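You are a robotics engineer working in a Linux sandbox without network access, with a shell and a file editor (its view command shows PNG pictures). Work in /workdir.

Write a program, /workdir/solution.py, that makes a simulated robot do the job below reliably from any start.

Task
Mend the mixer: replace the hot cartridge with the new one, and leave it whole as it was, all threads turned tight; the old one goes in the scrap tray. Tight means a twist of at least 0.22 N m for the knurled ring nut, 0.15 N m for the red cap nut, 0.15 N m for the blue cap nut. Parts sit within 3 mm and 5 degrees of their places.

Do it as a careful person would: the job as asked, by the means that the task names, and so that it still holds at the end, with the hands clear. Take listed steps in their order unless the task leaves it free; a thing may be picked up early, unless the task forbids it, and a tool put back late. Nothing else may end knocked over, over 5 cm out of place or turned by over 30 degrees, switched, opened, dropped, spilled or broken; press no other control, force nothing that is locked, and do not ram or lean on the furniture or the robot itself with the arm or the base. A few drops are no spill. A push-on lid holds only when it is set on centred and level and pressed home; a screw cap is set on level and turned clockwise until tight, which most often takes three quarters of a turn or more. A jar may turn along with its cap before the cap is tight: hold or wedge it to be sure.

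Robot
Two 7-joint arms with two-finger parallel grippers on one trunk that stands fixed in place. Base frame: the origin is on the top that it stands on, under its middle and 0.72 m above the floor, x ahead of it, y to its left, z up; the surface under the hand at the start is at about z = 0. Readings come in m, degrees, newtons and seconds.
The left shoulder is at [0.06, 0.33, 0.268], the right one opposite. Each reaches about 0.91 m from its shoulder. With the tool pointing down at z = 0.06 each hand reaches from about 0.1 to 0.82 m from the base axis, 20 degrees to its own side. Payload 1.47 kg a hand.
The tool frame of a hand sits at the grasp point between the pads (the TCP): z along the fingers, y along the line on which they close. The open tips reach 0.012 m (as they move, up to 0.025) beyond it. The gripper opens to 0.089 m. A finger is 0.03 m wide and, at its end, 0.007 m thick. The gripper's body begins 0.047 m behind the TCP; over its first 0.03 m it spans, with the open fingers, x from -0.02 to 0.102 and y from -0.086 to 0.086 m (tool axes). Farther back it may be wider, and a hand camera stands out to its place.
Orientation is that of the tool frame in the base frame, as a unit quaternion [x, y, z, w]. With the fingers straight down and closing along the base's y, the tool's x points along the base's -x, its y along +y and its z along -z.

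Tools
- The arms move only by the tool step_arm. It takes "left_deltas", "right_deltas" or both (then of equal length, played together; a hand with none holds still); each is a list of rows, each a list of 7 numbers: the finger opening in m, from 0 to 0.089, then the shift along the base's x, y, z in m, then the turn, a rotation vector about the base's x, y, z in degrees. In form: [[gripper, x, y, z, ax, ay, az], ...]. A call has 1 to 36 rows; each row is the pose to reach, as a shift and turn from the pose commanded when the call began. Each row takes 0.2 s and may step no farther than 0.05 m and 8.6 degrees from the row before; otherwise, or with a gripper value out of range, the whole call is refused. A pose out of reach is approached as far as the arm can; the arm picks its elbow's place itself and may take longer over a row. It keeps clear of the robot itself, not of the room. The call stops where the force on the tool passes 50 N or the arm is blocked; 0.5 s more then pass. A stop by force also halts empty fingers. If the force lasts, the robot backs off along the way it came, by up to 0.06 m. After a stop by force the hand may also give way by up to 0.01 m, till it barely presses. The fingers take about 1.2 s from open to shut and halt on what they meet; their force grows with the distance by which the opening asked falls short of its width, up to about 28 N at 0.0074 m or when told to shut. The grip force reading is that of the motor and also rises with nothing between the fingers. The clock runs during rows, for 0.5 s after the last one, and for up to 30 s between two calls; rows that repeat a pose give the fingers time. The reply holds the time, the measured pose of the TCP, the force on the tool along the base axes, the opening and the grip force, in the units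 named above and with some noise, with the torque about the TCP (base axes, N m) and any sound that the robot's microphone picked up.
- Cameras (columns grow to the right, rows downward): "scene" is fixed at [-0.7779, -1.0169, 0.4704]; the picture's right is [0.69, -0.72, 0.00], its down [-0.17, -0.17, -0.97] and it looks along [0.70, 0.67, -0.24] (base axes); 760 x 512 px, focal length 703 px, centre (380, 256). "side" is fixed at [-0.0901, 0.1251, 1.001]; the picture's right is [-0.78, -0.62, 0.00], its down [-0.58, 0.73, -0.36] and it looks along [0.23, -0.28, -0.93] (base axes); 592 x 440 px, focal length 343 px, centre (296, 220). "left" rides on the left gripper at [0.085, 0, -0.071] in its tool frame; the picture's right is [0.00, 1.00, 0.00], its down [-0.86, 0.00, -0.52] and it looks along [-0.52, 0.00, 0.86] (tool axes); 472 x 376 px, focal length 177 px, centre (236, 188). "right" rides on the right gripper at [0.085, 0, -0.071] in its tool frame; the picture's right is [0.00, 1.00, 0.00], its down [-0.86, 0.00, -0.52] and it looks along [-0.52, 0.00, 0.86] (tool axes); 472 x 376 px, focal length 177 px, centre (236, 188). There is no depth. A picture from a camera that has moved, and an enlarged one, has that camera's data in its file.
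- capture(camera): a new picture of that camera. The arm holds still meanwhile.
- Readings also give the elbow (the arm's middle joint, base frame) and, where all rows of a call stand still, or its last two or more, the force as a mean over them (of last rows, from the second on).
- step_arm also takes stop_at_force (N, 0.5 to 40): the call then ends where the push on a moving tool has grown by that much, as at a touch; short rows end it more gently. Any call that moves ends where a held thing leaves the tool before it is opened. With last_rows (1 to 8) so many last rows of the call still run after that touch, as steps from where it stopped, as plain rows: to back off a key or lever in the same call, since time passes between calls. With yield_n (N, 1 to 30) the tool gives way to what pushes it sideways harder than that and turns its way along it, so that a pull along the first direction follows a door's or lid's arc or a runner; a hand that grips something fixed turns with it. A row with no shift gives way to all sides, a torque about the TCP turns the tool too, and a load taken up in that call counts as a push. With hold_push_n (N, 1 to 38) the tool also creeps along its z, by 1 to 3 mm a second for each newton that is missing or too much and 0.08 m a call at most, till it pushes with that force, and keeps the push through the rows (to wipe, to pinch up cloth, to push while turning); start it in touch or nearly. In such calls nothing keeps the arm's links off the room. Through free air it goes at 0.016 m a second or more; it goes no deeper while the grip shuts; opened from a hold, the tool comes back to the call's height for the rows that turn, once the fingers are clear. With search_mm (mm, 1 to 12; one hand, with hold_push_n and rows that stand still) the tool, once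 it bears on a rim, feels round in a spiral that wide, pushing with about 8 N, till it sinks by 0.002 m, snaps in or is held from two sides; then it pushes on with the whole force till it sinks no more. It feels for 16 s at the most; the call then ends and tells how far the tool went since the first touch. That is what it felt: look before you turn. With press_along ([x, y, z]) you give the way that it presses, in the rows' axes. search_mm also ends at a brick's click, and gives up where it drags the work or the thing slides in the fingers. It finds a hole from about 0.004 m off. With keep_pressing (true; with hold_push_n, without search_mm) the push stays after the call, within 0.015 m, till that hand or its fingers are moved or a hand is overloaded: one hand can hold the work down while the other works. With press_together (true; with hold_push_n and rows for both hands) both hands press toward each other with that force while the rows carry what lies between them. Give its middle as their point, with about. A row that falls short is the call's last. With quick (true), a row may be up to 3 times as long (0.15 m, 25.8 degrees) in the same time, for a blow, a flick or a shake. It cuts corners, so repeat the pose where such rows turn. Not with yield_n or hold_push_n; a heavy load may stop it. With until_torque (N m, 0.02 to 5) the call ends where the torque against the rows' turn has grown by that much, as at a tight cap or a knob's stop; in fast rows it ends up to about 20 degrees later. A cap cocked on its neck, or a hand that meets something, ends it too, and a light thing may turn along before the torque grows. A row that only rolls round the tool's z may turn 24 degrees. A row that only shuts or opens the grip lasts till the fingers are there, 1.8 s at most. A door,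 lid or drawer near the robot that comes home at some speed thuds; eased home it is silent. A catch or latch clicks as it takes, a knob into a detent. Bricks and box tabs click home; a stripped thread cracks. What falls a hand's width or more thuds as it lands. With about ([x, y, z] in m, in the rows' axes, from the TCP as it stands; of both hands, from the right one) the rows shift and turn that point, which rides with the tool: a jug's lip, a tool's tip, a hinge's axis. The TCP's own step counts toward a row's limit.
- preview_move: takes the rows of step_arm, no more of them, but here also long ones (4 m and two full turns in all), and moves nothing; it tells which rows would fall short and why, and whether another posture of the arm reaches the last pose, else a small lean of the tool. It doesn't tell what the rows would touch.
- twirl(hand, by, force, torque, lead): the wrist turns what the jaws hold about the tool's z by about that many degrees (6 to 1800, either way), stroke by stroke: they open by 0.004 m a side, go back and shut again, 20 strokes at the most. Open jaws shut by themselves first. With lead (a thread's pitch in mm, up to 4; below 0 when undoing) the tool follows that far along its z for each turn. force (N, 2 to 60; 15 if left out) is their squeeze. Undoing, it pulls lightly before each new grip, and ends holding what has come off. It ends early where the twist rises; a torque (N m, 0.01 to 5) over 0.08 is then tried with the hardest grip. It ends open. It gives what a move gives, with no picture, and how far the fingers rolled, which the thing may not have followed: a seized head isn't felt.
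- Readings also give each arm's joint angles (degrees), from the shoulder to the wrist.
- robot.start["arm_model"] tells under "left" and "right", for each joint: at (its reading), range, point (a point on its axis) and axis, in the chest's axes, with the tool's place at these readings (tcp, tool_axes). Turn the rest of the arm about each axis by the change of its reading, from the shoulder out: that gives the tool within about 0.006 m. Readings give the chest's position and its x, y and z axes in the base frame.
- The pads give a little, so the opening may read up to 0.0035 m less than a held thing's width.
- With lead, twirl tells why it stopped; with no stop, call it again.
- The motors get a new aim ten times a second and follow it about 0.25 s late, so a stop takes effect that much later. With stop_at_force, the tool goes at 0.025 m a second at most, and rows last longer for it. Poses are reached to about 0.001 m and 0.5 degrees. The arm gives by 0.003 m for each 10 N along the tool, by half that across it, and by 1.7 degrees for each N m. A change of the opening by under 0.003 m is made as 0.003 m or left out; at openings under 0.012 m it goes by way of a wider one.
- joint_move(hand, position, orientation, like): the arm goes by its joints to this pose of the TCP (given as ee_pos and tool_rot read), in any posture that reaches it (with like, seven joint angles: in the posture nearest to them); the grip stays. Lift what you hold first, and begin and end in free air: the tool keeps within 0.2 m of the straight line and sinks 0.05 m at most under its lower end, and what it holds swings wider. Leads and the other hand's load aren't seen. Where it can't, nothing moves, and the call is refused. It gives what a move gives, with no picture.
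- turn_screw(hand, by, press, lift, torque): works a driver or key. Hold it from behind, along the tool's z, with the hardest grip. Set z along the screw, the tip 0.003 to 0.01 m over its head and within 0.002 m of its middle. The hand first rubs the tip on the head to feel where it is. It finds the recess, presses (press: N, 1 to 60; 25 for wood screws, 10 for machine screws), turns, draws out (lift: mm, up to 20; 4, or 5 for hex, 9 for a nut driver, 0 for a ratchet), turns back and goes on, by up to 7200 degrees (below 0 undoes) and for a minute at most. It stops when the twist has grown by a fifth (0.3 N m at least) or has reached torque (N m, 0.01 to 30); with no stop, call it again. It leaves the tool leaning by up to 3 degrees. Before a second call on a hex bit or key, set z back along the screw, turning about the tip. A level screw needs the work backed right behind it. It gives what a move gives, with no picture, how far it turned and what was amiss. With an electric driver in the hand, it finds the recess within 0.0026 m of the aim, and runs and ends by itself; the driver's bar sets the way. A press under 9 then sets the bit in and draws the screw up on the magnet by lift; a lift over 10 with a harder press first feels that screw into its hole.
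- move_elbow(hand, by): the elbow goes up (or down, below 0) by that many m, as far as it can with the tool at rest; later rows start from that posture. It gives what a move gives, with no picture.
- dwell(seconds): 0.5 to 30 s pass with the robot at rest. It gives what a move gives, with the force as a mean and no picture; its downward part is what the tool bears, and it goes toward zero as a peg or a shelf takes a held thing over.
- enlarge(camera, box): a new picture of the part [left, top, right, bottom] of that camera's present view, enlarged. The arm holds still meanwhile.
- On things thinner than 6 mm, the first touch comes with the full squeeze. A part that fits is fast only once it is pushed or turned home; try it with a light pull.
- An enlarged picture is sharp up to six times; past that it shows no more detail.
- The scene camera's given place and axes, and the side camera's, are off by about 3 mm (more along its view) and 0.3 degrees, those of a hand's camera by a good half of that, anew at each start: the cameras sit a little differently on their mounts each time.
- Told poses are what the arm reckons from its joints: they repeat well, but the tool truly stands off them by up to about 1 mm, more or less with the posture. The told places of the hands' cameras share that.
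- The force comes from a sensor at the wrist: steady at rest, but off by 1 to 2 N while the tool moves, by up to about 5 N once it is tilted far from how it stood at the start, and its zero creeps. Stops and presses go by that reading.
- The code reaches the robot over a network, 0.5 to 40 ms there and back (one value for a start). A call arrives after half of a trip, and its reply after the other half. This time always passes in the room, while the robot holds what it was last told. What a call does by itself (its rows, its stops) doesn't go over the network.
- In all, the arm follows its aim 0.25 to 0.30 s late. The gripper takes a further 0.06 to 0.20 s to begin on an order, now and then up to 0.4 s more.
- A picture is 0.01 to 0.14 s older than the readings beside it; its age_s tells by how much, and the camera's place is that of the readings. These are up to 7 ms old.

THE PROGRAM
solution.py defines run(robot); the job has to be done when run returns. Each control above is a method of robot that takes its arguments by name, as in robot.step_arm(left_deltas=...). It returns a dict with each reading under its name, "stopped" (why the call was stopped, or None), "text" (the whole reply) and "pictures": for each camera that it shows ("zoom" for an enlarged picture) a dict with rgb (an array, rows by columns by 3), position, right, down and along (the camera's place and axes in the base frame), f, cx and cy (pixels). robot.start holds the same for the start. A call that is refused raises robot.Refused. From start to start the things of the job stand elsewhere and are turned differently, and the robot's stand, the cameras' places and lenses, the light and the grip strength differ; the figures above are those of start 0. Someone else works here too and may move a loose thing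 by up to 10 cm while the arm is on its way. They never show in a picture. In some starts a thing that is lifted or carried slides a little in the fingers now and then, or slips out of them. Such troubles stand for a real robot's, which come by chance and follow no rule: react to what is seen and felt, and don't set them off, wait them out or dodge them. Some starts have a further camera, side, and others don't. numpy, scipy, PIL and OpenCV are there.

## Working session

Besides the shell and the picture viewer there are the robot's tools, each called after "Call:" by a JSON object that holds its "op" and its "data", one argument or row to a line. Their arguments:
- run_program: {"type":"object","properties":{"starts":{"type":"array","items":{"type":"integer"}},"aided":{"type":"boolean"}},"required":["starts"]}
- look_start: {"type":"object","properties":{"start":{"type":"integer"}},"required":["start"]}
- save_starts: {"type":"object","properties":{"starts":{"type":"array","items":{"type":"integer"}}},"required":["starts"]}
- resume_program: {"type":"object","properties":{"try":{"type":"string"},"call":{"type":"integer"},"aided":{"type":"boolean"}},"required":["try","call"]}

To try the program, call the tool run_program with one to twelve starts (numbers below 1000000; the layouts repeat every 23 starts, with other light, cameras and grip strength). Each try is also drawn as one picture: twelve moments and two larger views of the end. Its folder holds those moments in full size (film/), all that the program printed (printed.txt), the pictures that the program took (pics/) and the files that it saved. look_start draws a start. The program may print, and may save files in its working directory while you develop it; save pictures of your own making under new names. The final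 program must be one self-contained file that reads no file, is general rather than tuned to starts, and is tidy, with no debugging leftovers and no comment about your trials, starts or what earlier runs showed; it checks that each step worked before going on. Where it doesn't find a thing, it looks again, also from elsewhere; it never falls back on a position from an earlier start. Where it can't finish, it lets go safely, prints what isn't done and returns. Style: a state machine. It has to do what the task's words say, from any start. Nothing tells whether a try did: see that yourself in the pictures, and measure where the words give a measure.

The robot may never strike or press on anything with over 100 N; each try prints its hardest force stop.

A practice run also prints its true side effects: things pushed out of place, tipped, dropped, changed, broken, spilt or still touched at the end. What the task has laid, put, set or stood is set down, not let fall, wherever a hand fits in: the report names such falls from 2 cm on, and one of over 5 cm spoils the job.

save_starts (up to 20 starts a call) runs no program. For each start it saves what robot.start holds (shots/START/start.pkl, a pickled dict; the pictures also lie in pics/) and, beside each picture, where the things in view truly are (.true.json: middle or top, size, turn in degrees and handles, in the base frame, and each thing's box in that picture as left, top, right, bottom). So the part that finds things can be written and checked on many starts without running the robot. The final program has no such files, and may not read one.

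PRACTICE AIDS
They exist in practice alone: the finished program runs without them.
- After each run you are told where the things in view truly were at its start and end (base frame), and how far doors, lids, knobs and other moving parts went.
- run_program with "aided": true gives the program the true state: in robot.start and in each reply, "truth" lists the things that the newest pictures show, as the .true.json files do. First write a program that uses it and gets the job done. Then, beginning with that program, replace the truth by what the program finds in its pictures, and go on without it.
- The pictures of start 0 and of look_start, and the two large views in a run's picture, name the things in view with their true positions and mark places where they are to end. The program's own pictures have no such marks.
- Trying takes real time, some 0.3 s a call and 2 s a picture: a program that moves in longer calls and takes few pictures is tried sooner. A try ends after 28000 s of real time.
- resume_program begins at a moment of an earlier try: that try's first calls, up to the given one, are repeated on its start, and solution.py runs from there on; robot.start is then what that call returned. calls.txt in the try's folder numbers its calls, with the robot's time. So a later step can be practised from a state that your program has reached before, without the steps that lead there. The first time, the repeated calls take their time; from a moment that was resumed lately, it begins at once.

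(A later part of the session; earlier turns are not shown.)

```bash
cd /workdir && cat src/g_mender.py | tail -n +361
```

```text
                part.proud = PUSH_FIT if part.over == NECK_TOP else 0.0
                self.note(part, Place.ON_VALVE, part.loose)
        elif not arm.load:
            arm.set_grip(max(arm.grip, self.part.gape))
        if self.setbacks > MOST_SETBACKS:
            return State.WITHDRAW
        self.rise(arm)
        return State.NEXT_JOB

    def withdraw(self):
        arm = self.arm
        if arm.load:
            self.park()
        self.rise(arm)
        arm.travel(ready_pose(arm))
        return State.DONE

    # Choosing arms, grips and places

    def engage(self, arm):
        """Sets an arm to work, with the other one out of its way."""
        self.arm, idle = arm, arm.other
        if not idle.stowed:
            idle.travel(ready_pose(idle))
            idle.take_posture(vec(ASIDE if idle is self.worker else BEHIND, np.clip(idle.posture[6], -120, 120)))
            idle.stowed = True
        if arm.stowed:
            arm.stowed = False
            arm.travel(ready_pose(arm))

    def finisher(self):
        """The arm that takes the part to where the job wants it."""
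        if self.goal is not Goal.SCRAPPED:
            return self.worker
        return min(self.rig.arms.values(), key=lambda arm: length(shoulder(arm.hand) - self.tray.at))

    def picker(self, part):
        """The arm that takes a part from the bench, or None."""
        finisher = self.finisher()
        return next((arm for uses in ([Use.FIT, Use.STAND], [Use.SHIFT], [Use.FREE]) for arm in (finisher, finisher.other)
                     if self.plan_pick(part, arm, part.pose, uses)), None)

    def neighbours(self, part):
        """The other parts that lie on the bench near a part, the nearest first."""
        others = {length(other.pose.at - part.pose.at): other for other in self.parts
                  if other is not part and other.place is Place.ON_BENCH}
        return [others[distance] for distance in sorted(others) if distance < .15]

    def place_of(self, pose):
        inside = np.all(np.abs(self.tray.local(pose.at))[:2] < TRAY_SIZE[:2] / 2)
        return Place.IN_TRAY if inside and self.goal is Goal.SCRAPPED else Place.ON_BENCH

    def plan_reach(self, part):
        """The widest swing that the hand has round a part on a valve, at the least tilt that will do."""
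        yaws = np.arange(0, 360, 5.0)
        wanted = 100 if part.tight else 30 if part.rod else 15
        self.rig.solids["rod"] = part.solids(part.home)[1:] if part.rod else []
        reaches = []
        for tilt in (0, 6, 12, 18, 21, 24):
            ways = [[pose.carrying(part.grip(yaw, tilt)) for pose in (part.home, part.lifted)] for yaw in yaws]
            slack = np.min([self.worker.slack_along(ways, opening, ignore=[part.name for part in self.parts])[0]
                            for opening in (part.width, part.ease)], axis=0)
            blocked = np.flatnonzero(np.tile(slack < .0015, 2))
            widest = np.argmax(np.diff(blocked))
            low, high = 5.0 * (blocked[widest] + 1), 5.0 * (blocked[widest + 1] - 1)
            surplus = max(0, high - low - wanted) / 2
            if high >= low:
                reaches.append(Reach(tilt, low + surplus, high - surplus))
        del self.rig.solids["rod"]
        best = max(reaches, key=lambda reach: reach.high - reach.low - reach.tilt * .6, default=None)
        if best is None or part.tight and best.high - best.low < 20:
            raise Setback(f"the hand has no room at the {part.name}")
        return best

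    def grips(self, part, pose, use):
        """The grips on a part that are good for a use, each with the part's width there and its cost."""
        yaws, up = np.arange(0, 360, 10.0), pose.axes[2]
        if use is Use.FREE:
            return list(part.odd_grips(up))
        if up[2] > .7 and use is Use.FIT:
            return [(part.grip(yaw, part.reach.tilt), part.width, 0) for yaw in ([part.reach.middle] if part.rod else yaws)]
        if up[2] > .7:
            return [(part.grip(yaw, tilt), part.width, tilt / 10000) for yaw in yaws for tilt in (0, 20, 40)
                    if use is Use.STAND]
        if use is Use.FIT or use is Use.STAND and up[2] < -.7:
            return []
        if up[2] < -.7:
            return [(part.turning_grip(up, heading(yaw), .5, roll), part.width, 0) for yaw in yaws for roll in (0, 180)]
        next_up = turn(unit(np.cross(UP, up)) * part.steady) @ UP
        shares = (.5, .4, .3, .2) if use is Use.STAND else (0, .2, -.2, -.25, -.3, -.35, -.45)
        holds = [part] if use is Use.STAND else [part, replace(part, hold=.004, width=2 * part.radius)]
        return [(hold.turning_grip(up, next_up, share, roll), hold.width, rank / 500)
                for hold in holds for rank, share in enumerate(shares) for roll in (0, 180)]

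    def plan_pick(self, part, arm, pose, uses=tuple(Use)):
        """How an arm takes a part from the bench, with a grip for the best use that there is room for."""
        for use in uses:
            grips = self.grips(part, pose, use) if use is not Use.FIT or arm is self.worker else []
            slides = self.slides(part, pose) if use is Use.FREE else [np.zeros(3)]
            for slide, width in product(slides, sorted({width for _, width, _ in grips})):
                gape = width + .008 if use is Use.FREE else part.gape
                picks = [(Pick(grip, back, slide, width, gape, use), cost) for grip, held, cost in grips
                         if held == width for back in (UP * HOVER, pose.carrying(grip).axes[:, 2] * -HOVER)]
                picks = list(compress(picks, self.comes_free(part, pose.moved(slide), [pick.back for pick, _ in picks])))
                ways = [[pose.carrying(pick.grip).moved(shift) for shift in pick.way] for pick, _ in picks]
                best = arm.easiest(ways, gape, costs=np.array([cost for _, cost in picks])) if picks else None
                if best is not None:
                    return picks[best][0]
        return None

    def comes_free(self, part, pose, shifts):
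        """Along which of the shifts a part gets away from what stands by it."""
        balls = part.balls(pose)
        steps = np.pad(shifts, ((0, 0), (0, 1)))[:, None, None] * np.linspace(.1, 1, 10)[:, None, None]
        ways = (balls + steps).reshape(len(shifts), -1, 4)
        return np.all([gap(ways, [solid]) > min(gap(balls, [solid]), 0) - .003
                       for name, solids in self.rig.solids.items() if name != part.name for solid in solids], axis=0)

    def slides(self, part, pose):
        """No shift at all, and the shortest level ones after which a part can be lifted straight up."""
        shifts = [heading(yaw) * far for far in (.015, .03, .05, .075) for yaw in range(0, 360, 30)]
        return [np.zeros(3)] + [shift for shift in compress(shifts, self.comes_free(part, pose, shifts))
                                if self.comes_free(part, pose.moved(shift), [UP * HOVER])][:4]

    def plan_work(self):
        """Plans the reach to each part on the valve, and the room that the working hand sweeps there."""
        for part in self.parts:
            part.reach = self.plan_reach(part)
        poses = [pose.carrying(part.grip(yaw, part.reach.tilt)) for part in self.parts
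                 for pose in (part.home, part.lifted) for yaw in np.linspace(part.reach.low, part.reach.high, 5)]
        frames = link_frames(self.worker.hand, solve_postures(self.worker.hand, poses)[0])
        hand = np.vstack([finger_balls(.05)[::4], palm_balls(.05)])
        balls = np.concatenate([placed(hand, *frames[-1]), arm_balls(self.worker.hand, frames, (4, 5))], axis=1)
        self.work_zone = Balls(balls.reshape(-1, 4))

    def out_of_the_way(self, part, pose):
        return gap(part.balls(pose), [self.work_zone]) > TRAVEL_ROOM + .01

    def stands_ready(self, part):
        """Whether a part stands out of the way of the work, and where the working hand can take it."""
        return self.out_of_the_way(part, part.pose) and self.plan_pick(part, self.worker, part.pose, [Use.FIT])

    def way_down(self, arm, pose):
        """The poses of the tool that lower the held part to a pose."""
        tool = pose.carrying(arm.load.pose.inverse())
        return [tool.raised(HOVER), tool.raised(HOVER / 2), tool]

    def plan_spot(self, part):
        """A free place on the bench for the held part, from which it can be taken on: how to put it
        there, on its foot if the grip allows, and how it will then rest."""
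        arm, finisher = self.arm, self.finisher()
        spots = self.eyes.bare_spots()
        balls = np.column_stack([spots + UP * .01, np.full(len(spots), ELBOW_ROOM + part.radius)])[:, None, :]
        things = [solid for name, solids in self.rig.solids.items() if name != "table" for solid in solids]
        spots = spots[gap(balls, things) > 0]
        spots = spots[np.argsort(length(spots - self.mixer.at) + length(spots - vec(arm.aim.at[:2], 0)))]
        grip, gape = arm.load.pose.inverse(), arm.load.gape
        side = grip.axes @ (vec(0, 0, -1) if abs(grip.axes[2, 2]) < .99 else vec(1, 0, 0))
        for lean in (0, part.steady, 90, 180):
            use = Use.FIT if finisher is self.worker and lean < 45 else Use.STAND if lean <= 90 else Use.SHIFT
            tool = laid(part, np.zeros(3), side, 0, lean).carrying(grip)
            if tool.axes[2, 2] > -.25 or placed(finger_balls(gape), *stacked([tool]))[0, :, 2].min() < .0045:
                continue
            for spot in spots[::2]:
                poses = [laid(part, spot, side, yaw, lean) for yaw in range(0, 360, 15)]
                poses = [pose for pose in poses if self.out_of_the_way(part, pose)]
                ways = [self.way_down(arm, pose) for pose in poses]
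                best = arm.easiest(ways, gape, roomy=True) if ways else None
                if best is None:
                    continue
                rest = poses[best] if lean > 45 else standing(spot, bearing(poses[best].axes[:, 0]))
                if self.plan_pick(part, finisher, rest, [use]):
                    return poses[best], rest
        raise Setback(f"there is no free place for the {part.name}")

    # Looking

    def go_and_view(self, point, distance):
        """Brings the hand's camera over a point, as nearly straight over it as there is room for."""
        angles = [(yaw, slant) for slant in (0, 25, 50) for yaw in range(0, 360, 20)]
        poses = [view_pose(point, yaw, slant, distance) for yaw, slant in angles]
        best = self.arm.easiest([[pose] for pose in poses], self.arm.opening, roomy=True,
                                costs=np.array([slant / 2000 for _, slant in angles]))
        if best is None:
            raise Setback("the camera does not get there")
        with self.arm.attempt(poses[best]):
            self.arm.travel(poses[best])

    def unseen(self, name):
        """The setback of not seeing a thing. The next look will be from elsewhere."""
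        self.arm.shunned.append(self.arm.aim)
        return Setback(f"the {name} is not to be seen")

    def look_at(self, part):
        """Makes sure just how a part stands."""
        middle = part.pose.world(UP * part.height / 2)
        self.go_and_view(middle, .2)
        pose = self.eyes.locate(part, self.arm, middle).sure
        self.note(part, self.place_of(pose) if pose else Place.LOST, pose)
        if not pose:
            raise self.unseen(part.name)

    # Handling

    def put(self, pose):
        """Lowers the held part to a pose until the bench bears it, and lets go."""
        arm, part = self.arm, self.arm.load.part
        hover, _, down = self.way_down(arm, pose)
        with arm.attempt(down):
            arm.travel(hover)
            arm.go(down.raised(.02))
            if arm.feel_toward(down.raised(-.008)) > .008 + .02:
                raise Setback(f"something is in the way of the {part.name}")
        arm.let_go(arm.load.gape)

    def park(self):
        part = self.arm.load.part
        pose, rest = self.plan_spot(part)
        self.put(pose)
        self.note(part, Place.ON_BENCH, rest)
        self.back_off(part)

    def back_off(self, part):
        """Takes the open fingers straight up, clear of a part."""
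        top = self.over_valve(part) if part.place is not Place.ON_BENCH else self.arm.aim.at[2] + HOVER
        self.arm.go(Pose(vec(self.arm.aim.at[:2], top), self.arm.aim.axes))

    def over_valve(self, part):
        return part.lifted.carrying(part.grip(0, part.reach.tilt)).at[2]

    def rise(self, arm):
        """Takes a hand that is low among things straight up, as far as there is room for it."""
        for _ in range(8):
            here, above = ([[arm.aim.raised(height)]] for height in (0, .015))
            if arm.slack_along(here, arm.opening, room=TRAVEL_ROOM)[0][0] >= 0:
                return
            if arm.slack_along(above, arm.opening, ignore=[part.name for part in self.parts])[0][0] < -.004:
                return
            arm.glide(above[0][0], .008)

    def come_to_valve(self, part):
        """Brings the open fingers down round a part on a valve, unless they are there."""
        self.engage(self.worker)
        arm, grip = self.worker, part.grip(part.reach.middle, part.reach.tilt)
        if length(part.home.local(arm.aim.world(UP * tip_reach(part.width))) - UP * part.hold) < .016:
            return
        arm.set_grip(part.ease + .004)
        arm.travel(part.lifted.carrying(grip))
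        if arm.feel_toward(part.loose.carrying(grip), force=5) > .003:
            raise Setback(f"the fingers met something on their way to the {part.name}")

    def arc(self, part, yaw, pose):
        """The tool's poses on the way round a part on a valve, from where the hand is to a yaw."""
        now = bearing(part.home.axes.T @ self.worker.aim.axes[:, 1]) + 90
        now = part.reach.middle + wrap(now - part.reach.middle)
        count = max(1, int(np.ceil(abs(yaw - now) / (ROW_TURN - .4))))
        return [pose.carrying(part.grip(y, part.reach.tilt)) for y in np.linspace(now, yaw, count + 1)[1:]]

    def go_round(self, part, yaw, pose, then=()):
        """Opens the fingers and takes them round a part on a valve, and then to further openings."""
        arm, opening = self.worker, max(self.worker.grip, part.ease)
        arc = self.arc(part, yaw, pose)
        steps = [(pose, opening) for pose in [arm.aim] + arc + arc[-1:]] + [(arc[-1], last) for last in then]
        if arm.play(steps, about=part.home.at + UP * part.hold):
            raise Setback(f"the hand met something at the {part.name}")

    def regrip(self, part, yaw, pose=None):
        """Takes hold of a part on a valve anew, from the side of yaw."""
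        self.go_round(part, yaw, pose or part.home, then=[0])
        if not self.worker.holds(part.width):
            if part.place is Place.ON_VALVE and self.worker.opening < part.width:
                self.note(part, Place.LOST)
            raise Setback(f"the fingers did not close on the {part.name}")

    def turn(self, part, yaw, **options):
        """Turns the part that the fingers hold on a valve. Tells why it stopped, or None."""
        arc = self.arc(part, yaw, part.home)
        return self.worker.play([(pose, 0) for pose in arc + arc[-1:]], about=part.home.at + UP * part.hold,
                                **options)

    def feel_axis(self, part):
        """Finds the valve's axis: from whatever side the fingers grip a nut, it lies midway between them."""
        arm = self.worker
        for _ in range(4):
            normals, offsets = [], []
            for yaw in (part.reach.high, part.reach.low):
                self.go_round(part, yaw, part.home, then=[0])
                if abs(arm.opening - part.width) > .007:
                    raise Setback(f"the fingers did not close on the {part.name}")
                normals.append(arm.pose.axes[:2, 1])
                offsets.append((arm.pose.world(UP * tip_reach(part.width)) - part.home.at) @ arm.pose.axes[:, 1])
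            shift = vec(np.linalg.solve(normals, offsets), 0)
            for other in self.parts:
                if other.seat <= part.seat:
                    other.home = other.home.moved(shift)
            if length(shift) < .0007:
                return

    def press_home(self, part):
        """Pushes the part that the fingers hold on a valve down, till it goes no farther."""
        arm, level = self.worker, part.home.carrying(part.grip(0, part.reach.tilt)).at[2] + .0015
        arm.work(UP * -.004, lambda gain, push: gain < .0008 and push > 6 and arm.pose.at[2] < level)

    def screw_home(self, part):
        """Turns a nut clockwise until it bears well over the twist it needs. Tells how far that was."""
        reach, turned, last = part.reach, 0.0, 0.0
        while turned < part.undone + 540:
            self.regrip(part, reach.high)
            turned += reach.high - reach.low
            if self.turn(part, reach.low, until_torque=part.tight):
                twist = self.wrench(part, part.tight * 1.5 + .03)
                if twist >= part.tight * 1.5 + .03 or min(twist, last) >= part.tight * 1.15:
                    self.worker.let_go(part.ease)
                    return turned
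                last = twist
        raise Setback(f"the {part.name} does not come tight")

    def wrench(self, part, enough):
        """Takes a new grip on a nut and turns it little by little. Tells the greatest twist it bore."""
        arm, most = self.worker, 0.0
        self.go_round(part, part.reach.high, part.home)
        rest = arm.twist(part.home.at)
        self.regrip(part, part.reach.high)
        for yaw in np.arange(part.reach.high - 3, part.reach.low, -3):
            self.turn(part, yaw)
            most = max(most, arm.twist(part.home.at) - rest)
            if most >= enough:
                break
        return most


def run(robot):
    Mender(robot).run()
```

```bash
cd /workdir && cat src/a_geometry.py src/b_model.py; cat tv6.py vr.py ed.py
```

```text
"""Mend the mixer: swap the hot cartridge and put every part back as it was.

The program is a state machine (class Mender, at the end). Under it lie, in this order: geometry,
a model of the arms and of the bench to plan clear moves with, the arm's moves, and vision.
Lengths are in m, angles in degrees, forces in N; places are in the robot's base frame.
"""
import enum
from contextlib import contextmanager
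from dataclasses import dataclass, replace
from functools import partial
from itertools import compress, product

import cv2
import numpy as np
from scipy.spatial.transform import Rotation

# ---------------------------------------------------------------------------------- geometry

UP = np.array([0.0, 0.0, 1.0])


def vec(*parts):
    return np.hstack(parts).astype(float)


def length(v):
    return np.linalg.norm(v, axis=-1)


def unit(v):
    return v / length(v)[..., None]


def heading(yaw):
    """The level unit vector at this angle from the base's x."""
    return vec(np.cos(np.radians(yaw)), np.sin(np.radians(yaw)), 0)


def bearing(v):
    return np.degrees(np.arctan2(v[..., 1], v[..., 0]))


def wrap(angle):
    return (angle + 180.0) % 360.0 - 180.0


def turn(rotation_vector):
    return Rotation.from_rotvec(rotation_vector, degrees=True).as_matrix()


def turn_between(start, end):
    """The rotation vector that takes one orientation to another."""
    return Rotation.from_matrix(end @ np.swapaxes(start, -1, -2)).as_rotvec(degrees=True)


def attitude(yaw, tilt=0.0):
    """Fingers down, the camera's side toward yaw, and the hand leaning to that side by tilt."""
    return turn(UP * yaw) @ np.diag([1.0, -1.0, -1.0]) @ turn(vec(0, -tilt, 0))


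@dataclass(frozen=True)
class Pose:
    at: np.ndarray
    axes: np.ndarray

    def moved(self, shift):
        return Pose(self.at + shift, self.axes)

    def raised(self, height):
        return self.moved(UP * height)

    def turned(self, rotation_vector, about):
        rotation = turn(rotation_vector)
        return Pose(about + rotation @ (self.at - about), rotation @ self.axes)

    def toward(self, other, share):
        rotation = turn(turn_between(self.axes, other.axes) * share)
        return Pose(self.at + (other.at - self.at) * share, rotation @ self.axes)

    def apart(self, other):
        """How far off another pose is, with a degree counted as a millimetre."""
        return np.hypot(length(other.at - self.at), length(turn_between(self.axes, other.axes)) / 1000)

    def world(self, local):
        return self.at + local @ self.axes.T

    def local(self, world):
        return (world - self.at) @ self.axes

    def carrying(self, other):
        """The pose of something that has the other pose in this frame."""
        return Pose(self.world(other.at), self.axes @ other.axes)

    def inverse(self):
        return Pose(-self.at @ self.axes, self.axes.T)


def stacked(poses):
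    return np.array([pose.at for pose in poses]), np.array([pose.axes for pose in poses])


class Cylinder:
    def __init__(self, start, end, radius):
        self.middle, self.axis = (start + end) / 2, unit(end - start)
        self.half, self.radius = length(end - start) / 2, radius

    def distance(self, points):
        offset = points - self.middle
        along = offset @ self.axis
        side = length(offset - along[..., None] * self.axis) - self.radius
        end = np.abs(along) - self.half
        outside = np.hypot(np.maximum(side, 0), np.maximum(end, 0))
        return outside + np.minimum(np.maximum(side, end), 0)


class Block:
    """A convex solid, given by a point on each face and that face's outward direction."""

    def __init__(self, faces):
        self.normals = unit(np.array([normal for _, normal in faces], float))
        self.levels = np.sum(self.normals * np.array([point for point, _ in faces]), axis=1)

    def distance(self, points):
        return np.max(points @ self.normals.T - self.levels, axis=-1)


def box(middle, size, yaw=0.0):
    return Block([(middle + sign * axis * extent / 2, sign * axis)
                  for axis, extent in zip(turn(UP * yaw).T, size) for sign in (-1, 1)])


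def post(place, radius, top):
    return Cylinder(vec(place[:2], -0.05), vec(place[:2], top), radius)


# ---------------------------------------------------------------------------- the robot's body

SIDE = {"left": -1, "right": 1}
LINK_OFFSETS = np.array([[0, 0, 0], [0, 0, 0], [0, 0, .293], [.0525, 0, 0], [-.0775, 0, .3425],
                         [0, 0, 0], [-.076, 0, .097]])
FLANGE_TO_TCP, FINGER_WIDTH = 0.15, 0.03
CAMERA_MOUNT = vec(.085, 0, -.071)
JOINT_LOW = np.array([-167, -108, -167, 8, -167, -87, -167.0])
JOINT_HIGH = np.array([167, 110, 167, 173, 167, 170, 167.0])
LINK_BALLS = {  # joint: balls (x, y, z, radius) that cover the link which it turns, on the right arm
    0: [(0, 0, -.06, .05), (0, 0, 0, .054)],
    1: [(0, .07, 0, .05), (0, .07, .07, .05), (0, .03, .13, .05), (0, 0, .18, .048)],
    2: [(0, -.015, -.06, .048), (0, -.05, -.02, .048), (.0525, -.065, 0, .048)],
    3: [(0, 0, 0, .048), (-.06, 0, .015, .048), (-.0775, 0, .07, .046), (-.0775, 0, .13, .044),
        (-.0775, 0, .19, .042)],
    4: [(0, -.025, -.11, .042), (0, -.065, -.06, .038), (0, -.065, 0, .04), (0, 0, 0, .042)],
    5: [(-.038, 0, 0, .042), (-.076, 0, -.02, .042), (-.076, 0, .03, .042), (-.076, 0, .075, .04)],
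}
POLE = [Cylinder(vec(0, 0, .05), vec(-.2, 0, .77), .027), box(vec(-.17, 0, .82), (.2, .16, .2))]
FEET = [post(vec(0, 0), .052, .06), box(vec(-.018, 0, .098), (.186, .052, .022)),
        post(vec(.06, .33), .064, .012), post(vec(.06, -.33), .064, .012)]


def shoulder(hand):
    return vec(.06, -.33 * SIDE[hand], .268)


def column(hand):
    """The post that an arm stands on, with the berth that the robot gives it."""
    return [post(shoulder(hand) + shift, .046, .2) for shift in (0, vec(.017, -.006 * SIDE[hand], 0))]


def link_frames(hand, postures):
    """For each joint and then the tool: its places and axes in these postures."""
    angles = np.radians(np.atleast_2d(postures))
    at = np.tile(shoulder(hand), (len(angles), 1))
    axes = np.tile(np.eye(3), (len(angles), 1, 1))
    frames = []
    for joint, offset in enumerate(LINK_OFFSETS):
        at = at + axes @ offset
        axes = axes @ Rotation.from_rotvec(angles[:, [joint]] * joint_axis(hand, joint)).as_matrix()
        frames.append((at, axes))
    return frames + [(at + axes @ (UP * FLANGE_TO_TCP), axes @ np.diag([-1.0, -1.0, 1.0]))]


def joint_axis(hand, joint):
    return vec(0, 1, 0) if joint % 2 else UP * SIDE[hand]


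def tool_pose(hand, posture):
    at, axes = link_frames(hand, posture)[-1]
    return Pose(at[0], axes[0])


def solve_postures(hand, poses, seeds=None):
    """Elbow-up joint angles for each of the poses, and which of the poses they do reach."""
    goal_at, goal_axes = stacked(poses)
    if seeds is None:
        way = bearing(goal_at - goal_axes[:, :, 2] * .25 - shoulder(hand))
        seeds = np.tile([0, 5, 0, 110, 0, 65, 0.0], (len(poses), 1))
        seeds[:, 0] = SIDE[hand] * way
        seeds[:, 6] = SIDE[hand] * wrap(way - bearing(goal_axes[:, :, 1]) - 90)
    postures = np.clip(seeds * np.ones((len(poses), 1)), JOINT_LOW, JOINT_HIGH)
    ease = np.tile([1, 1, .15, 1, 1, 1, 1], (len(poses), 1))
    for _ in range(40):
        frames = link_frames(hand, postures)
        at, axes = frames[-1]
        miss = np.hstack([goal_at - at, .3 * np.radians(turn_between(axes, goal_axes))])
        if length(miss).max() < 2e-5:
            break
        jacobian = np.empty((len(poses), 6, 7))
        for joint, (origin, frame) in enumerate(frames[:7]):
            axis = frame @ joint_axis(hand, joint)
            jacobian[:, :, joint] = np.hstack([np.cross(axis, at - origin), .3 * axis])
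        jacobian *= ease[:, None, :]
        normal = jacobian @ jacobian.transpose(0, 2, 1) + 2e-5 * np.eye(6)
        step = (jacobian.transpose(0, 2, 1) @ np.linalg.solve(normal, miss[..., None]))[..., 0]
        step = np.degrees(step * ease)
        wanted = postures + step / np.maximum(1, np.abs(step).max(axis=1, keepdims=True) / 15)
        postures = np.clip(wanted, JOINT_LOW, JOINT_HIGH)
        ease[wanted != postures] *= .5
    return postures, length(miss) < 2e-4


def tip_reach(opening):
    """How far the finger tips stand out beyond the TCP."""
    return np.sqrt(.055 ** 2 - (opening / 2 - .009) ** 2) - .030


def grip_pose(point, yaw, tilt, width, shift=0.0):
    """The pose in which the edge of the finger tips, shift from its middle, lies at the point."""
    axes = attitude(yaw, tilt)
    return Pose(point - axes @ vec(shift, 0, tip_reach(width)), axes)


def view_pose(point, yaw, slant, distance):
    """A pose from which the hand's camera sees a point from the side of yaw, slant off the upright."""
    axes = attitude(yaw, max(0, slant - 30))
    camera = point + distance * (heading(yaw) * np.sin(np.radians(slant)) + UP * np.cos(np.radians(slant)))
    return Pose(camera - axes @ CAMERA_MOUNT, axes)


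def finger_balls(opening):
    tip, half = tip_reach(opening), opening / 2
    balls = []
    for side in (-1, 1):
        for x in np.linspace(-.0125, .0125, 5):
            balls += [(x, side * (half + .0035), tip - back, .0035) for back in (.0035, .009)]
        for x in (-.01, 0, .01):
            balls += [(x, side * (half + .007), tip - back, .007) for back in (.017, .028, .04)]
    return np.array(balls)


def palm_balls(opening):
    tip, half = tip_reach(opening), opening / 2
    knuckle = vec(0, half + .036, tip - .075)
    balls = [(.091, 0, -.085, .019), (.072, 0, -.1, .013), (.05, 0, -.118, .013)]
    balls += [(-.045, y, z, .014) for y in (-.012, .012) for z in (-.09, -.11)]
    for side in (-1, 1):
        for start in (vec(0, half + .016, tip - .045), vec(0, .035, -.09)):
            balls += [vec(point * (1, side, 1), .011) for point in np.linspace(start, knuckle, 4)]
        for z, thick, wide in ((-.06, .016, .038), (-.085, .018, .037), (-.11, .021, .034), (-.137, .023, .03)):
            balls += [(x * thick, side * y * wide, z, .014) for x, y in ((1, .3), (.6, 1), (-.6, 1), (-1, .3))]
    return np.array(balls)


def placed(balls, at, axes):
    """Balls that ride on a frame, for each of that frame's places."""
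    centres = at[:, None, :] + balls[:, :3] @ axes.transpose(0, 2, 1)
    return np.concatenate([centres, np.broadcast_to(balls[:, 3:], centres.shape[:2] + (1,))], axis=2)


def arm_balls(hand, frames, joints):
    mirror = vec(1, SIDE[hand], 1, 1)
    return np.concatenate([placed(np.array(LINK_BALLS[j]) * mirror, *frames[j]) for j in joints], axis=1)


class Balls:
    def __init__(self, balls):
        self.balls = balls

    def distance(self, points):
        centres = self.balls[:, :3]
        square = np.sum(points ** 2, -1)[..., None] - 2 * points @ centres.T + np.sum(centres ** 2, -1)
        return np.min(np.sqrt(np.maximum(square, 0)) - self.balls[:, 3], axis=-1)


def gap(balls, solids):
    """The least distance between any of the balls and any of the solids, for each set of balls."""
    gaps = [np.min(solid.distance(balls[..., :3]) - balls[..., 3], axis=-1) for solid in solids]
    return np.min(gaps + [np.ones(balls.shape[:-2])], axis=0)


# replays every locate picture
exec(open('vr.py').read());exec(open('src/f_eyes.py').read())
class R: solids={}
import re
want=sys.argv[1:] 
for run in sorted(os.path.basename(r) for r in glob.glob('runs/029_*')+glob.glob('runs/03[0-9]_*')):
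    if want and not any(w in run for w in want): continue
    log=open(f'runs/{run}/log.txt').read();Z=records(run)
    cold=next(t['centre'] for l in Z for t in l['truth'] if t['name']=='blue cap nut');m=standing(vec(cold[0],cold[1]+.15,0))
    T={t['name']:t for l in Z[:12] for t in l['truth']};tray=standing(vec(.235,cold[1]-.225,0))
    R.solids=dict(mixer=mixer_solids(m),neck=[neck_solid(m)],leaflet=[])
    e=Eyes(R);e.floors={'p':(m.moved(vec(0,-.075,0)),PLATE_SIZE),'t':(tray,vec(TRAY_SIZE[:2],TRAY_FLOOR)),'r':(tray.moved(vec(0,.6,0)),RACK_SIZE)}
    last=None
    for l in Z:
        if not l['tag'].startswith('locate'): continue
        part=PARTS[l['tag'][7:]];p,P=picture(l);e.close_up=lambda *a:P
        d=np.array(p['along'])+np.array(p['right'])*(236-p['cx'])/p['f']+np.array(p['down'])*(188-p['cy'])/p['f'];c=P.eye+d*(part.height/2-P.eye[2])/d[2]
        ts=[t for t in l['truth'] if t['name']==NAMES[part.name] and t['centre'][2]<.06 and length((c-t['centre'])[:2])<.05]
        key=(part.name,tuple((c*50).round()),round(unit(P.eye-c)[2],1))
        if key==last: continue
        last=key;s=e.locate(part,None,c)
        ref=s.pose and s.pose.world(vec(.022 if part.rod else 0,0,part.height/2))
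        err=ts and s.pose and round(1000*length(ref-ts[0]['centre']),1);tilt=s.pose and round(np.degrees(np.arccos(np.clip(s.pose.axes[2,2],-1,1))))
        print(run[-2:],l['n'],part.name.replace(' ','_'),'slant %.0f dist %.2f score %.2f'%(np.degrees(np.arccos(unit(P.eye-c)[2])),length(P.eye-c),s.score),'tilt',tilt,'true',ts[0]['tilt'] if ts else None,'err',err or 0,flush=True)
# replay helper for runs made with dev_eyes.py
exec(open('vb.py').read())
def records(run):
    L=[json.loads(l) for l in open(f'runs/{run}/looks.jsonl')]
    fs=sorted(glob.glob(f'runs/{run}/pics/*_zoom.png'),key=lambda f:int(os.path.basename(f).split('_')[0]))
    Z=[l for l in L if l['zoom']]
    assert len(fs)>=len(Z),(len(fs),len(Z))
    for l,f in zip(Z,fs): l['file']=f
    return Z
def picture(l):
    p=pic(l['file']);return p,Picture(p,l['grey'],np.array(l['offset']))
def sub(f,a,b,n=1):
    s=open(f).read();assert s.count(a)>=1,(f,a[:60]);open(f,'w').write(s.replace(a,b) if n==0 else s.replace(a,b,n))
def between(f,a,b,new):
    s=open(f).read();i=s.index(a);j=s.index(b,i);open(f,'w').write(s[:i]+new+s[j:])
G='src/a_geometry.py';B='src/b_model.py';A='src/c_arm.py';P='src/d_parts.py';V='src/e_vision.py';M='src/g_mender.py'
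```

```bash
cd /workdir && cat src/d_parts.py
```

```text
# ------------------------------------------------------------------------ the mixer and its parts


class Place(enum.Enum):
    SCREWED = "screwed on the valve"
    ON_VALVE = "on the valve"
    IN_HAND = "in the hand"
    ON_BENCH = "on the bench"
    IN_TRAY = "in the scrap tray"
    LOST = "lost from sight"


@dataclass(frozen=True)
class Reach:
    """How a hand gets at a part on a valve: leaning by tilt, from any side between two yaws."""
    tilt: float
    low: float
    high: float

    @property
    def middle(self):
        return (self.low + self.high) / 2


class Use(enum.IntEnum):
    """What a grip is good for, the best first."""
    FIT = enum.auto()       # putting the part on the valve
    STAND = enum.auto()     # standing it on its foot
    SHIFT = enum.auto()     # laying it where it is easier to get at
    FREE = enum.auto()      # the same, from a tight corner


@dataclass(frozen=True)
class Pick:
    """How a hand takes a part from the bench."""
    grip: Pose              # of the tool, in the part's frame
    back: np.ndarray        # the way back from it
    slide: np.ndarray       # how the part is first drawn from under something
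    width: float            # of the part between the fingers
    gape: float             # their opening on the way there
    use: Use

    @property
    def way(self):
        """The shifts of the tool that have to be clear."""
        return [self.back, self.back / 2] + [self.slide + self.back, self.slide] * bool(self.slide.any()) + [np.zeros(3)]


@dataclass(eq=False)
class Part:
    """A round part. Its own frame lies in the middle of its foot, with z along its axis."""
    name: str
    radius: float
    height: float
    seat: float             # the height of its foot when it is in place on the valve
    hold: float             # how far above its foot the fingers end when they hold it
    width: float            # its width there
    tight: float = 0.0      # the twist that its thread needs, in N m
    rod: float = 0.0        # how far a rod stands out from its axis, along its x
    over: float = 0.0       # the height that its foot must pass to come off the valve
    leeway: float = .008    # stopped higher than this over its seat, it has caught on an edge
    place: Place = Place.ON_VALVE
    pose: Pose = None       # where it was last seen or put
    home: Pose = None       # where it sits in the whole mixer
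    reach: Reach = None
    undone: float = 0.0     # how far it has been turned to come off its thread
    proud: float = 0.0      # how far over its seat it may have stuck after a slip

    @property
    def loose(self):
        """Its pose when it lies on the valve without being screwed down."""
        return self.home.raised(THREAD_LENGTH if self.tight else self.proud)

    @property
    def lifted(self):
        """Its pose when it hangs just clear of the valve."""
        return self.home.raised(self.over + TRAVEL_ROOM - self.seat)

    @property
    def gape(self):
        """The opening with which the fingers pass round it."""
        return 2 * self.radius + .014

    @property
    def ease(self):
        """The opening with which they just clear it where they hold it."""
        return self.width + .009

    def grip(self, yaw, tilt):
        """The tool's pose in the part's frame."""
        return grip_pose(UP * (self.hold + FINGER_WIDTH / 2 * np.sin(np.radians(tilt))), yaw, tilt, self.width)

    @property
    def steady(self):
        """How far it may lean when it is let go, and still settle on its foot."""
        return 30.0 if self.height < 2 * self.radius else 0.0

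    def turning_grip(self, up, next_up, share, roll):
        """A grip for turning it from one side up to another: the hand lies between the two, by
        share, and the finger tips reach as deep as the bench lets them both before and after."""
        across = unit(np.cross(up, next_up))
        back = turn(across * np.degrees(np.arccos(up @ next_up)) * share) @ up
        axes = np.column_stack([np.cross(back, across), across, -back]) @ turn(UP * roll)
        floors = [self.hold if side[2] > .99 else TIP_ROOM + self.underside(side) for side in (up, next_up)]
        levels = floors + FINGER_WIDTH / 2 * np.abs(np.array([up, next_up]) @ axes[:, 0])
        levels[1] += 2 * self.radius * max(0, -back @ next_up)
        tips = np.linalg.solve([up, next_up, across], vec(levels, 0))
        return Pose(tips + back * tip_reach(self.width), axes)

    def odd_grips(self, up):
        """All manner of grips, with their widths and costs, for lifting it with any side up from a tight corner."""
        sides = [side for side in (heading(bearing(up) + yaw) for yaw in range(0, 360, 15)) if abs(side @ up) < .55]
        holds = [(UP * z, 2 * self.radius if z < CARTRIDGE_BODY else self.width, side) for side in sides
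                 for z in np.linspace(.005, self.height - .005, 2 + int(self.height / .025))]
        for sign in (-1, 1):
            holds += [(UP * self.height / 2, self.height, UP * sign)] * bool(abs(up[2]) < .7)
            holds += [(vec(x, 0, ROD_HEIGHT), 2 * ROD_RADIUS, vec(0, sign, 0)) for x in np.arange(.035, self.rod, .018)]
        for (middle, width, across), tilt, shift in product(holds, (0, -25, 25, -50, 50), (0, -.01, .01)):
            back = turn(across * tilt) @ unit(up - across * (up @ across))
            axes = np.column_stack([np.cross(back, across), across, -back])
            point = middle + axes[:, 0] * shift
            corner = np.abs(up @ axes) @ vec(FINGER_WIDTH / 2, width / 2 + .01, 0)
            depth = min(.005, (point @ up - corner - self.underside(up) - TIP_ROOM) / (back @ up))
            if depth > .002:
                cost = abs(shift) / 4 + (1 - back @ up) / 100 + abs(across @ up) / 100
                yield Pose(point + back * (tip_reach(width) - depth), axes), width, cost

    def underside(self, up):
        """The level of its lowest point, with some side up."""
        return min(0, up[2] * self.height) - self.radius * length(up[:2])

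    def balls(self, pose):
        inset = min(self.radius, self.height / 2)
        count = int(np.ceil((self.height - 2 * inset) / self.radius)) + 1
        balls = [(0, 0, z, self.radius + .002) for z in np.linspace(inset, self.height - inset, count)]
        balls += [(x, 0, self.height / 2, .005) for x in np.arange(self.rod, self.radius, -.008)]
        balls = np.array(balls)
        return np.column_stack([pose.world(balls[:, :3]), balls[:, 3]])

    def solids(self, pose):
        solids = [Cylinder(pose.at, pose.world(UP * self.height), self.width / 2)]
        if self.height > CARTRIDGE_BODY:
            solids += [Cylinder(pose.at, pose.world(UP * top), radius)
                       for top, radius in ((CARTRIDGE_BODY, self.radius), (SEAL_TOP, SEAL_RADIUS))]
        if self.rod:
            solids.append(Cylinder(*pose.world(np.array([[0, 0, ROD_HEIGHT], [self.rod, 0, ROD_HEIGHT]])), ROD_RADIUS))
        return solids


@dataclass(frozen=True)
class Load:
    part: Part
    pose: Pose      # of the part, in the tool's frame
    width: float    # where the fingers hold it
    gape: float     # the opening that lets it go


def standing(foot, yaw=0.0):
    return Pose(foot, turn(UP * yaw))


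def laid(part, floor, side, yaw, lean):
    """A part that leans over a point on a floor, with its top toward yaw and one side of it up."""
    axes = turn(UP * yaw) @ turn(vec(0, lean, 0)) @ turn(UP * (180 - bearing(side)))
    return Pose(floor - axes[:, 2] * (1, 1, 0) * part.height / 2 - UP * part.underside(axes[2]), axes)


def make_parts():
    return (Part("red cap nut", .012, .016, .098, .002, .024, over=STEM_TOP, tight=.15, leeway=.003, place=Place.SCREWED),
            Part("lever", .014, .018, .080, .003, .028, over=STEM_TOP, rod=.058),
            Part("shroud", .023, .036, .044, .011, .046, over=STEM_TOP),
            Part("ring nut", .019, .026, .045, .004, .038, over=STEM_TOP, tight=.22, place=Place.SCREWED),
            Part("old cartridge", .01, .078, .030, .0485, .008, over=NECK_TOP),
            Part("new cartridge", .01, .078, .030, .0485, .008, over=NECK_TOP, leeway=.0255, place=Place.ON_BENCH))


THREAD_LENGTH, TIP_ROOM = .004, .0025
CARTRIDGE_BODY, SEAL_TOP, SEAL_RADIUS, PUSH_FIT = .037, .047, .007, .022
VALVE_SPACING = .15
ROD_HEIGHT, ROD_RADIUS = .009, .0035
CAP_TOP, STEM_TOP, NECK_TOP, FLANGE_TOP = .114, .108, .059, .044
PLATE_SIZE = vec(.14, .28, .008)


def mixer_solids(mixer):
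    """The fixed bulk of the mixer. Its frame lies under the hot valve, with -y toward the cold one."""
    middle, cold = -VALVE_SPACING / 2, mixer.world(vec(0, -VALVE_SPACING, 0))
    spout = mixer.world(np.array([[0, 0, .028], [.13, 0, .028], [.168, -.04, .028], [.168, -.1, .028],
                                  [.14, -.128, .028], [.088, -.128, .028]]) + vec(0, middle, 0))
    return [box(mixer.world(vec(0, middle, 0)), PLATE_SIZE * (1, 1, 2), bearing(mixer.axes[:, 0])),
            post(mixer.at, .024, FLANGE_TOP), post(cold, .024, .08), post(cold, .0145, CAP_TOP),
            Cylinder(cold + UP * .089, cold + mixer.axes @ vec(-.058, 0, .089), .004),
            Cylinder(mixer.at + UP * .028, cold + UP * .028, .012),
            Cylinder(spout[0], spout[0] + mixer.axes[:, 0] * .055, .015),
            *(Cylinder(a, b, .011) for a, b in zip(spout, spout[1:]))]


def neck_solid(mixer):
    return post(mixer.at, .015, NECK_TOP)


TRAY_SIZE, TRAY_FLOOR = vec(.10, .13, .03), .004


def tray_solids(tray):
    """The tray's floor and walls. Its frame lies under its middle, with y along its length."""
    yaw, (wide, long, high) = bearing(tray.axes[:, 0]), TRAY_SIZE
    return [box(tray.at, (wide, long, 2 * TRAY_FLOOR), yaw),
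            *(box(tray.world(vec(side * wide / 2, 0, 0)), (.008, long, 2 * high), yaw) for side in (-1, 1)),
            *(box(tray.world(vec(0, side * long / 2, 0)), (wide, .008, 2 * high), yaw) for side in (-1, 1))]


RACK_SIZE, CUP_PLACES, CUP_RADIUS, CUP_TOP = vec(.044, .148, .006), (-.05, 0, .05), .014, .018


def rack_solids(rack):
    """The rack's base and cups. Its frame lies under its middle, with y along its length."""
    return [box(rack.at, RACK_SIZE * (1, 1, 2), bearing(rack.axes[:, 0])),
            *(post(rack.world(vec(0, y, 0)), CUP_RADIUS, CUP_TOP) for y in CUP_PLACES)]


def bench_limits(mixer):
    """Bounds that keep the arms over the bench and off the walls round it."""
    middle = mixer.world(vec(0, -VALVE_SPACING / 2, 0))
    return [Block([(middle + mixer.axes @ edge, -(mixer.axes @ edge))])
            for edge in (vec(.545, 0, 0), vec(0, .71, 0), vec(0, -.8, 0))]


LEAFLET_WIDTH, LEAFLET_DEPTH, LEAFLET_HEIGHT, LEAFLET_LEAN = .42, .195, .265, .144


def leaflet_solid(foot, spare=.008):
    """The leaflet's stand. The frame lies in the middle of its lower edge, with x toward its back."""
    side, top = LEAFLET_WIDTH / 2 + spare, LEAFLET_HEIGHT + spare
    faces = [(vec(-spare, 0, 0), vec(-LEAFLET_HEIGHT, 0, LEAFLET_LEAN)), (UP * top, UP),
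             (vec(LEAFLET_DEPTH + spare, 0, 0), vec(1, 0, 0)),
             (vec(0, side, 0), vec(0, 1, 0)), (vec(0, -side, 0), vec(0, -1, 0))]
    return Block([(foot.world(point), foot.axes @ normal) for point, normal in faces])
```

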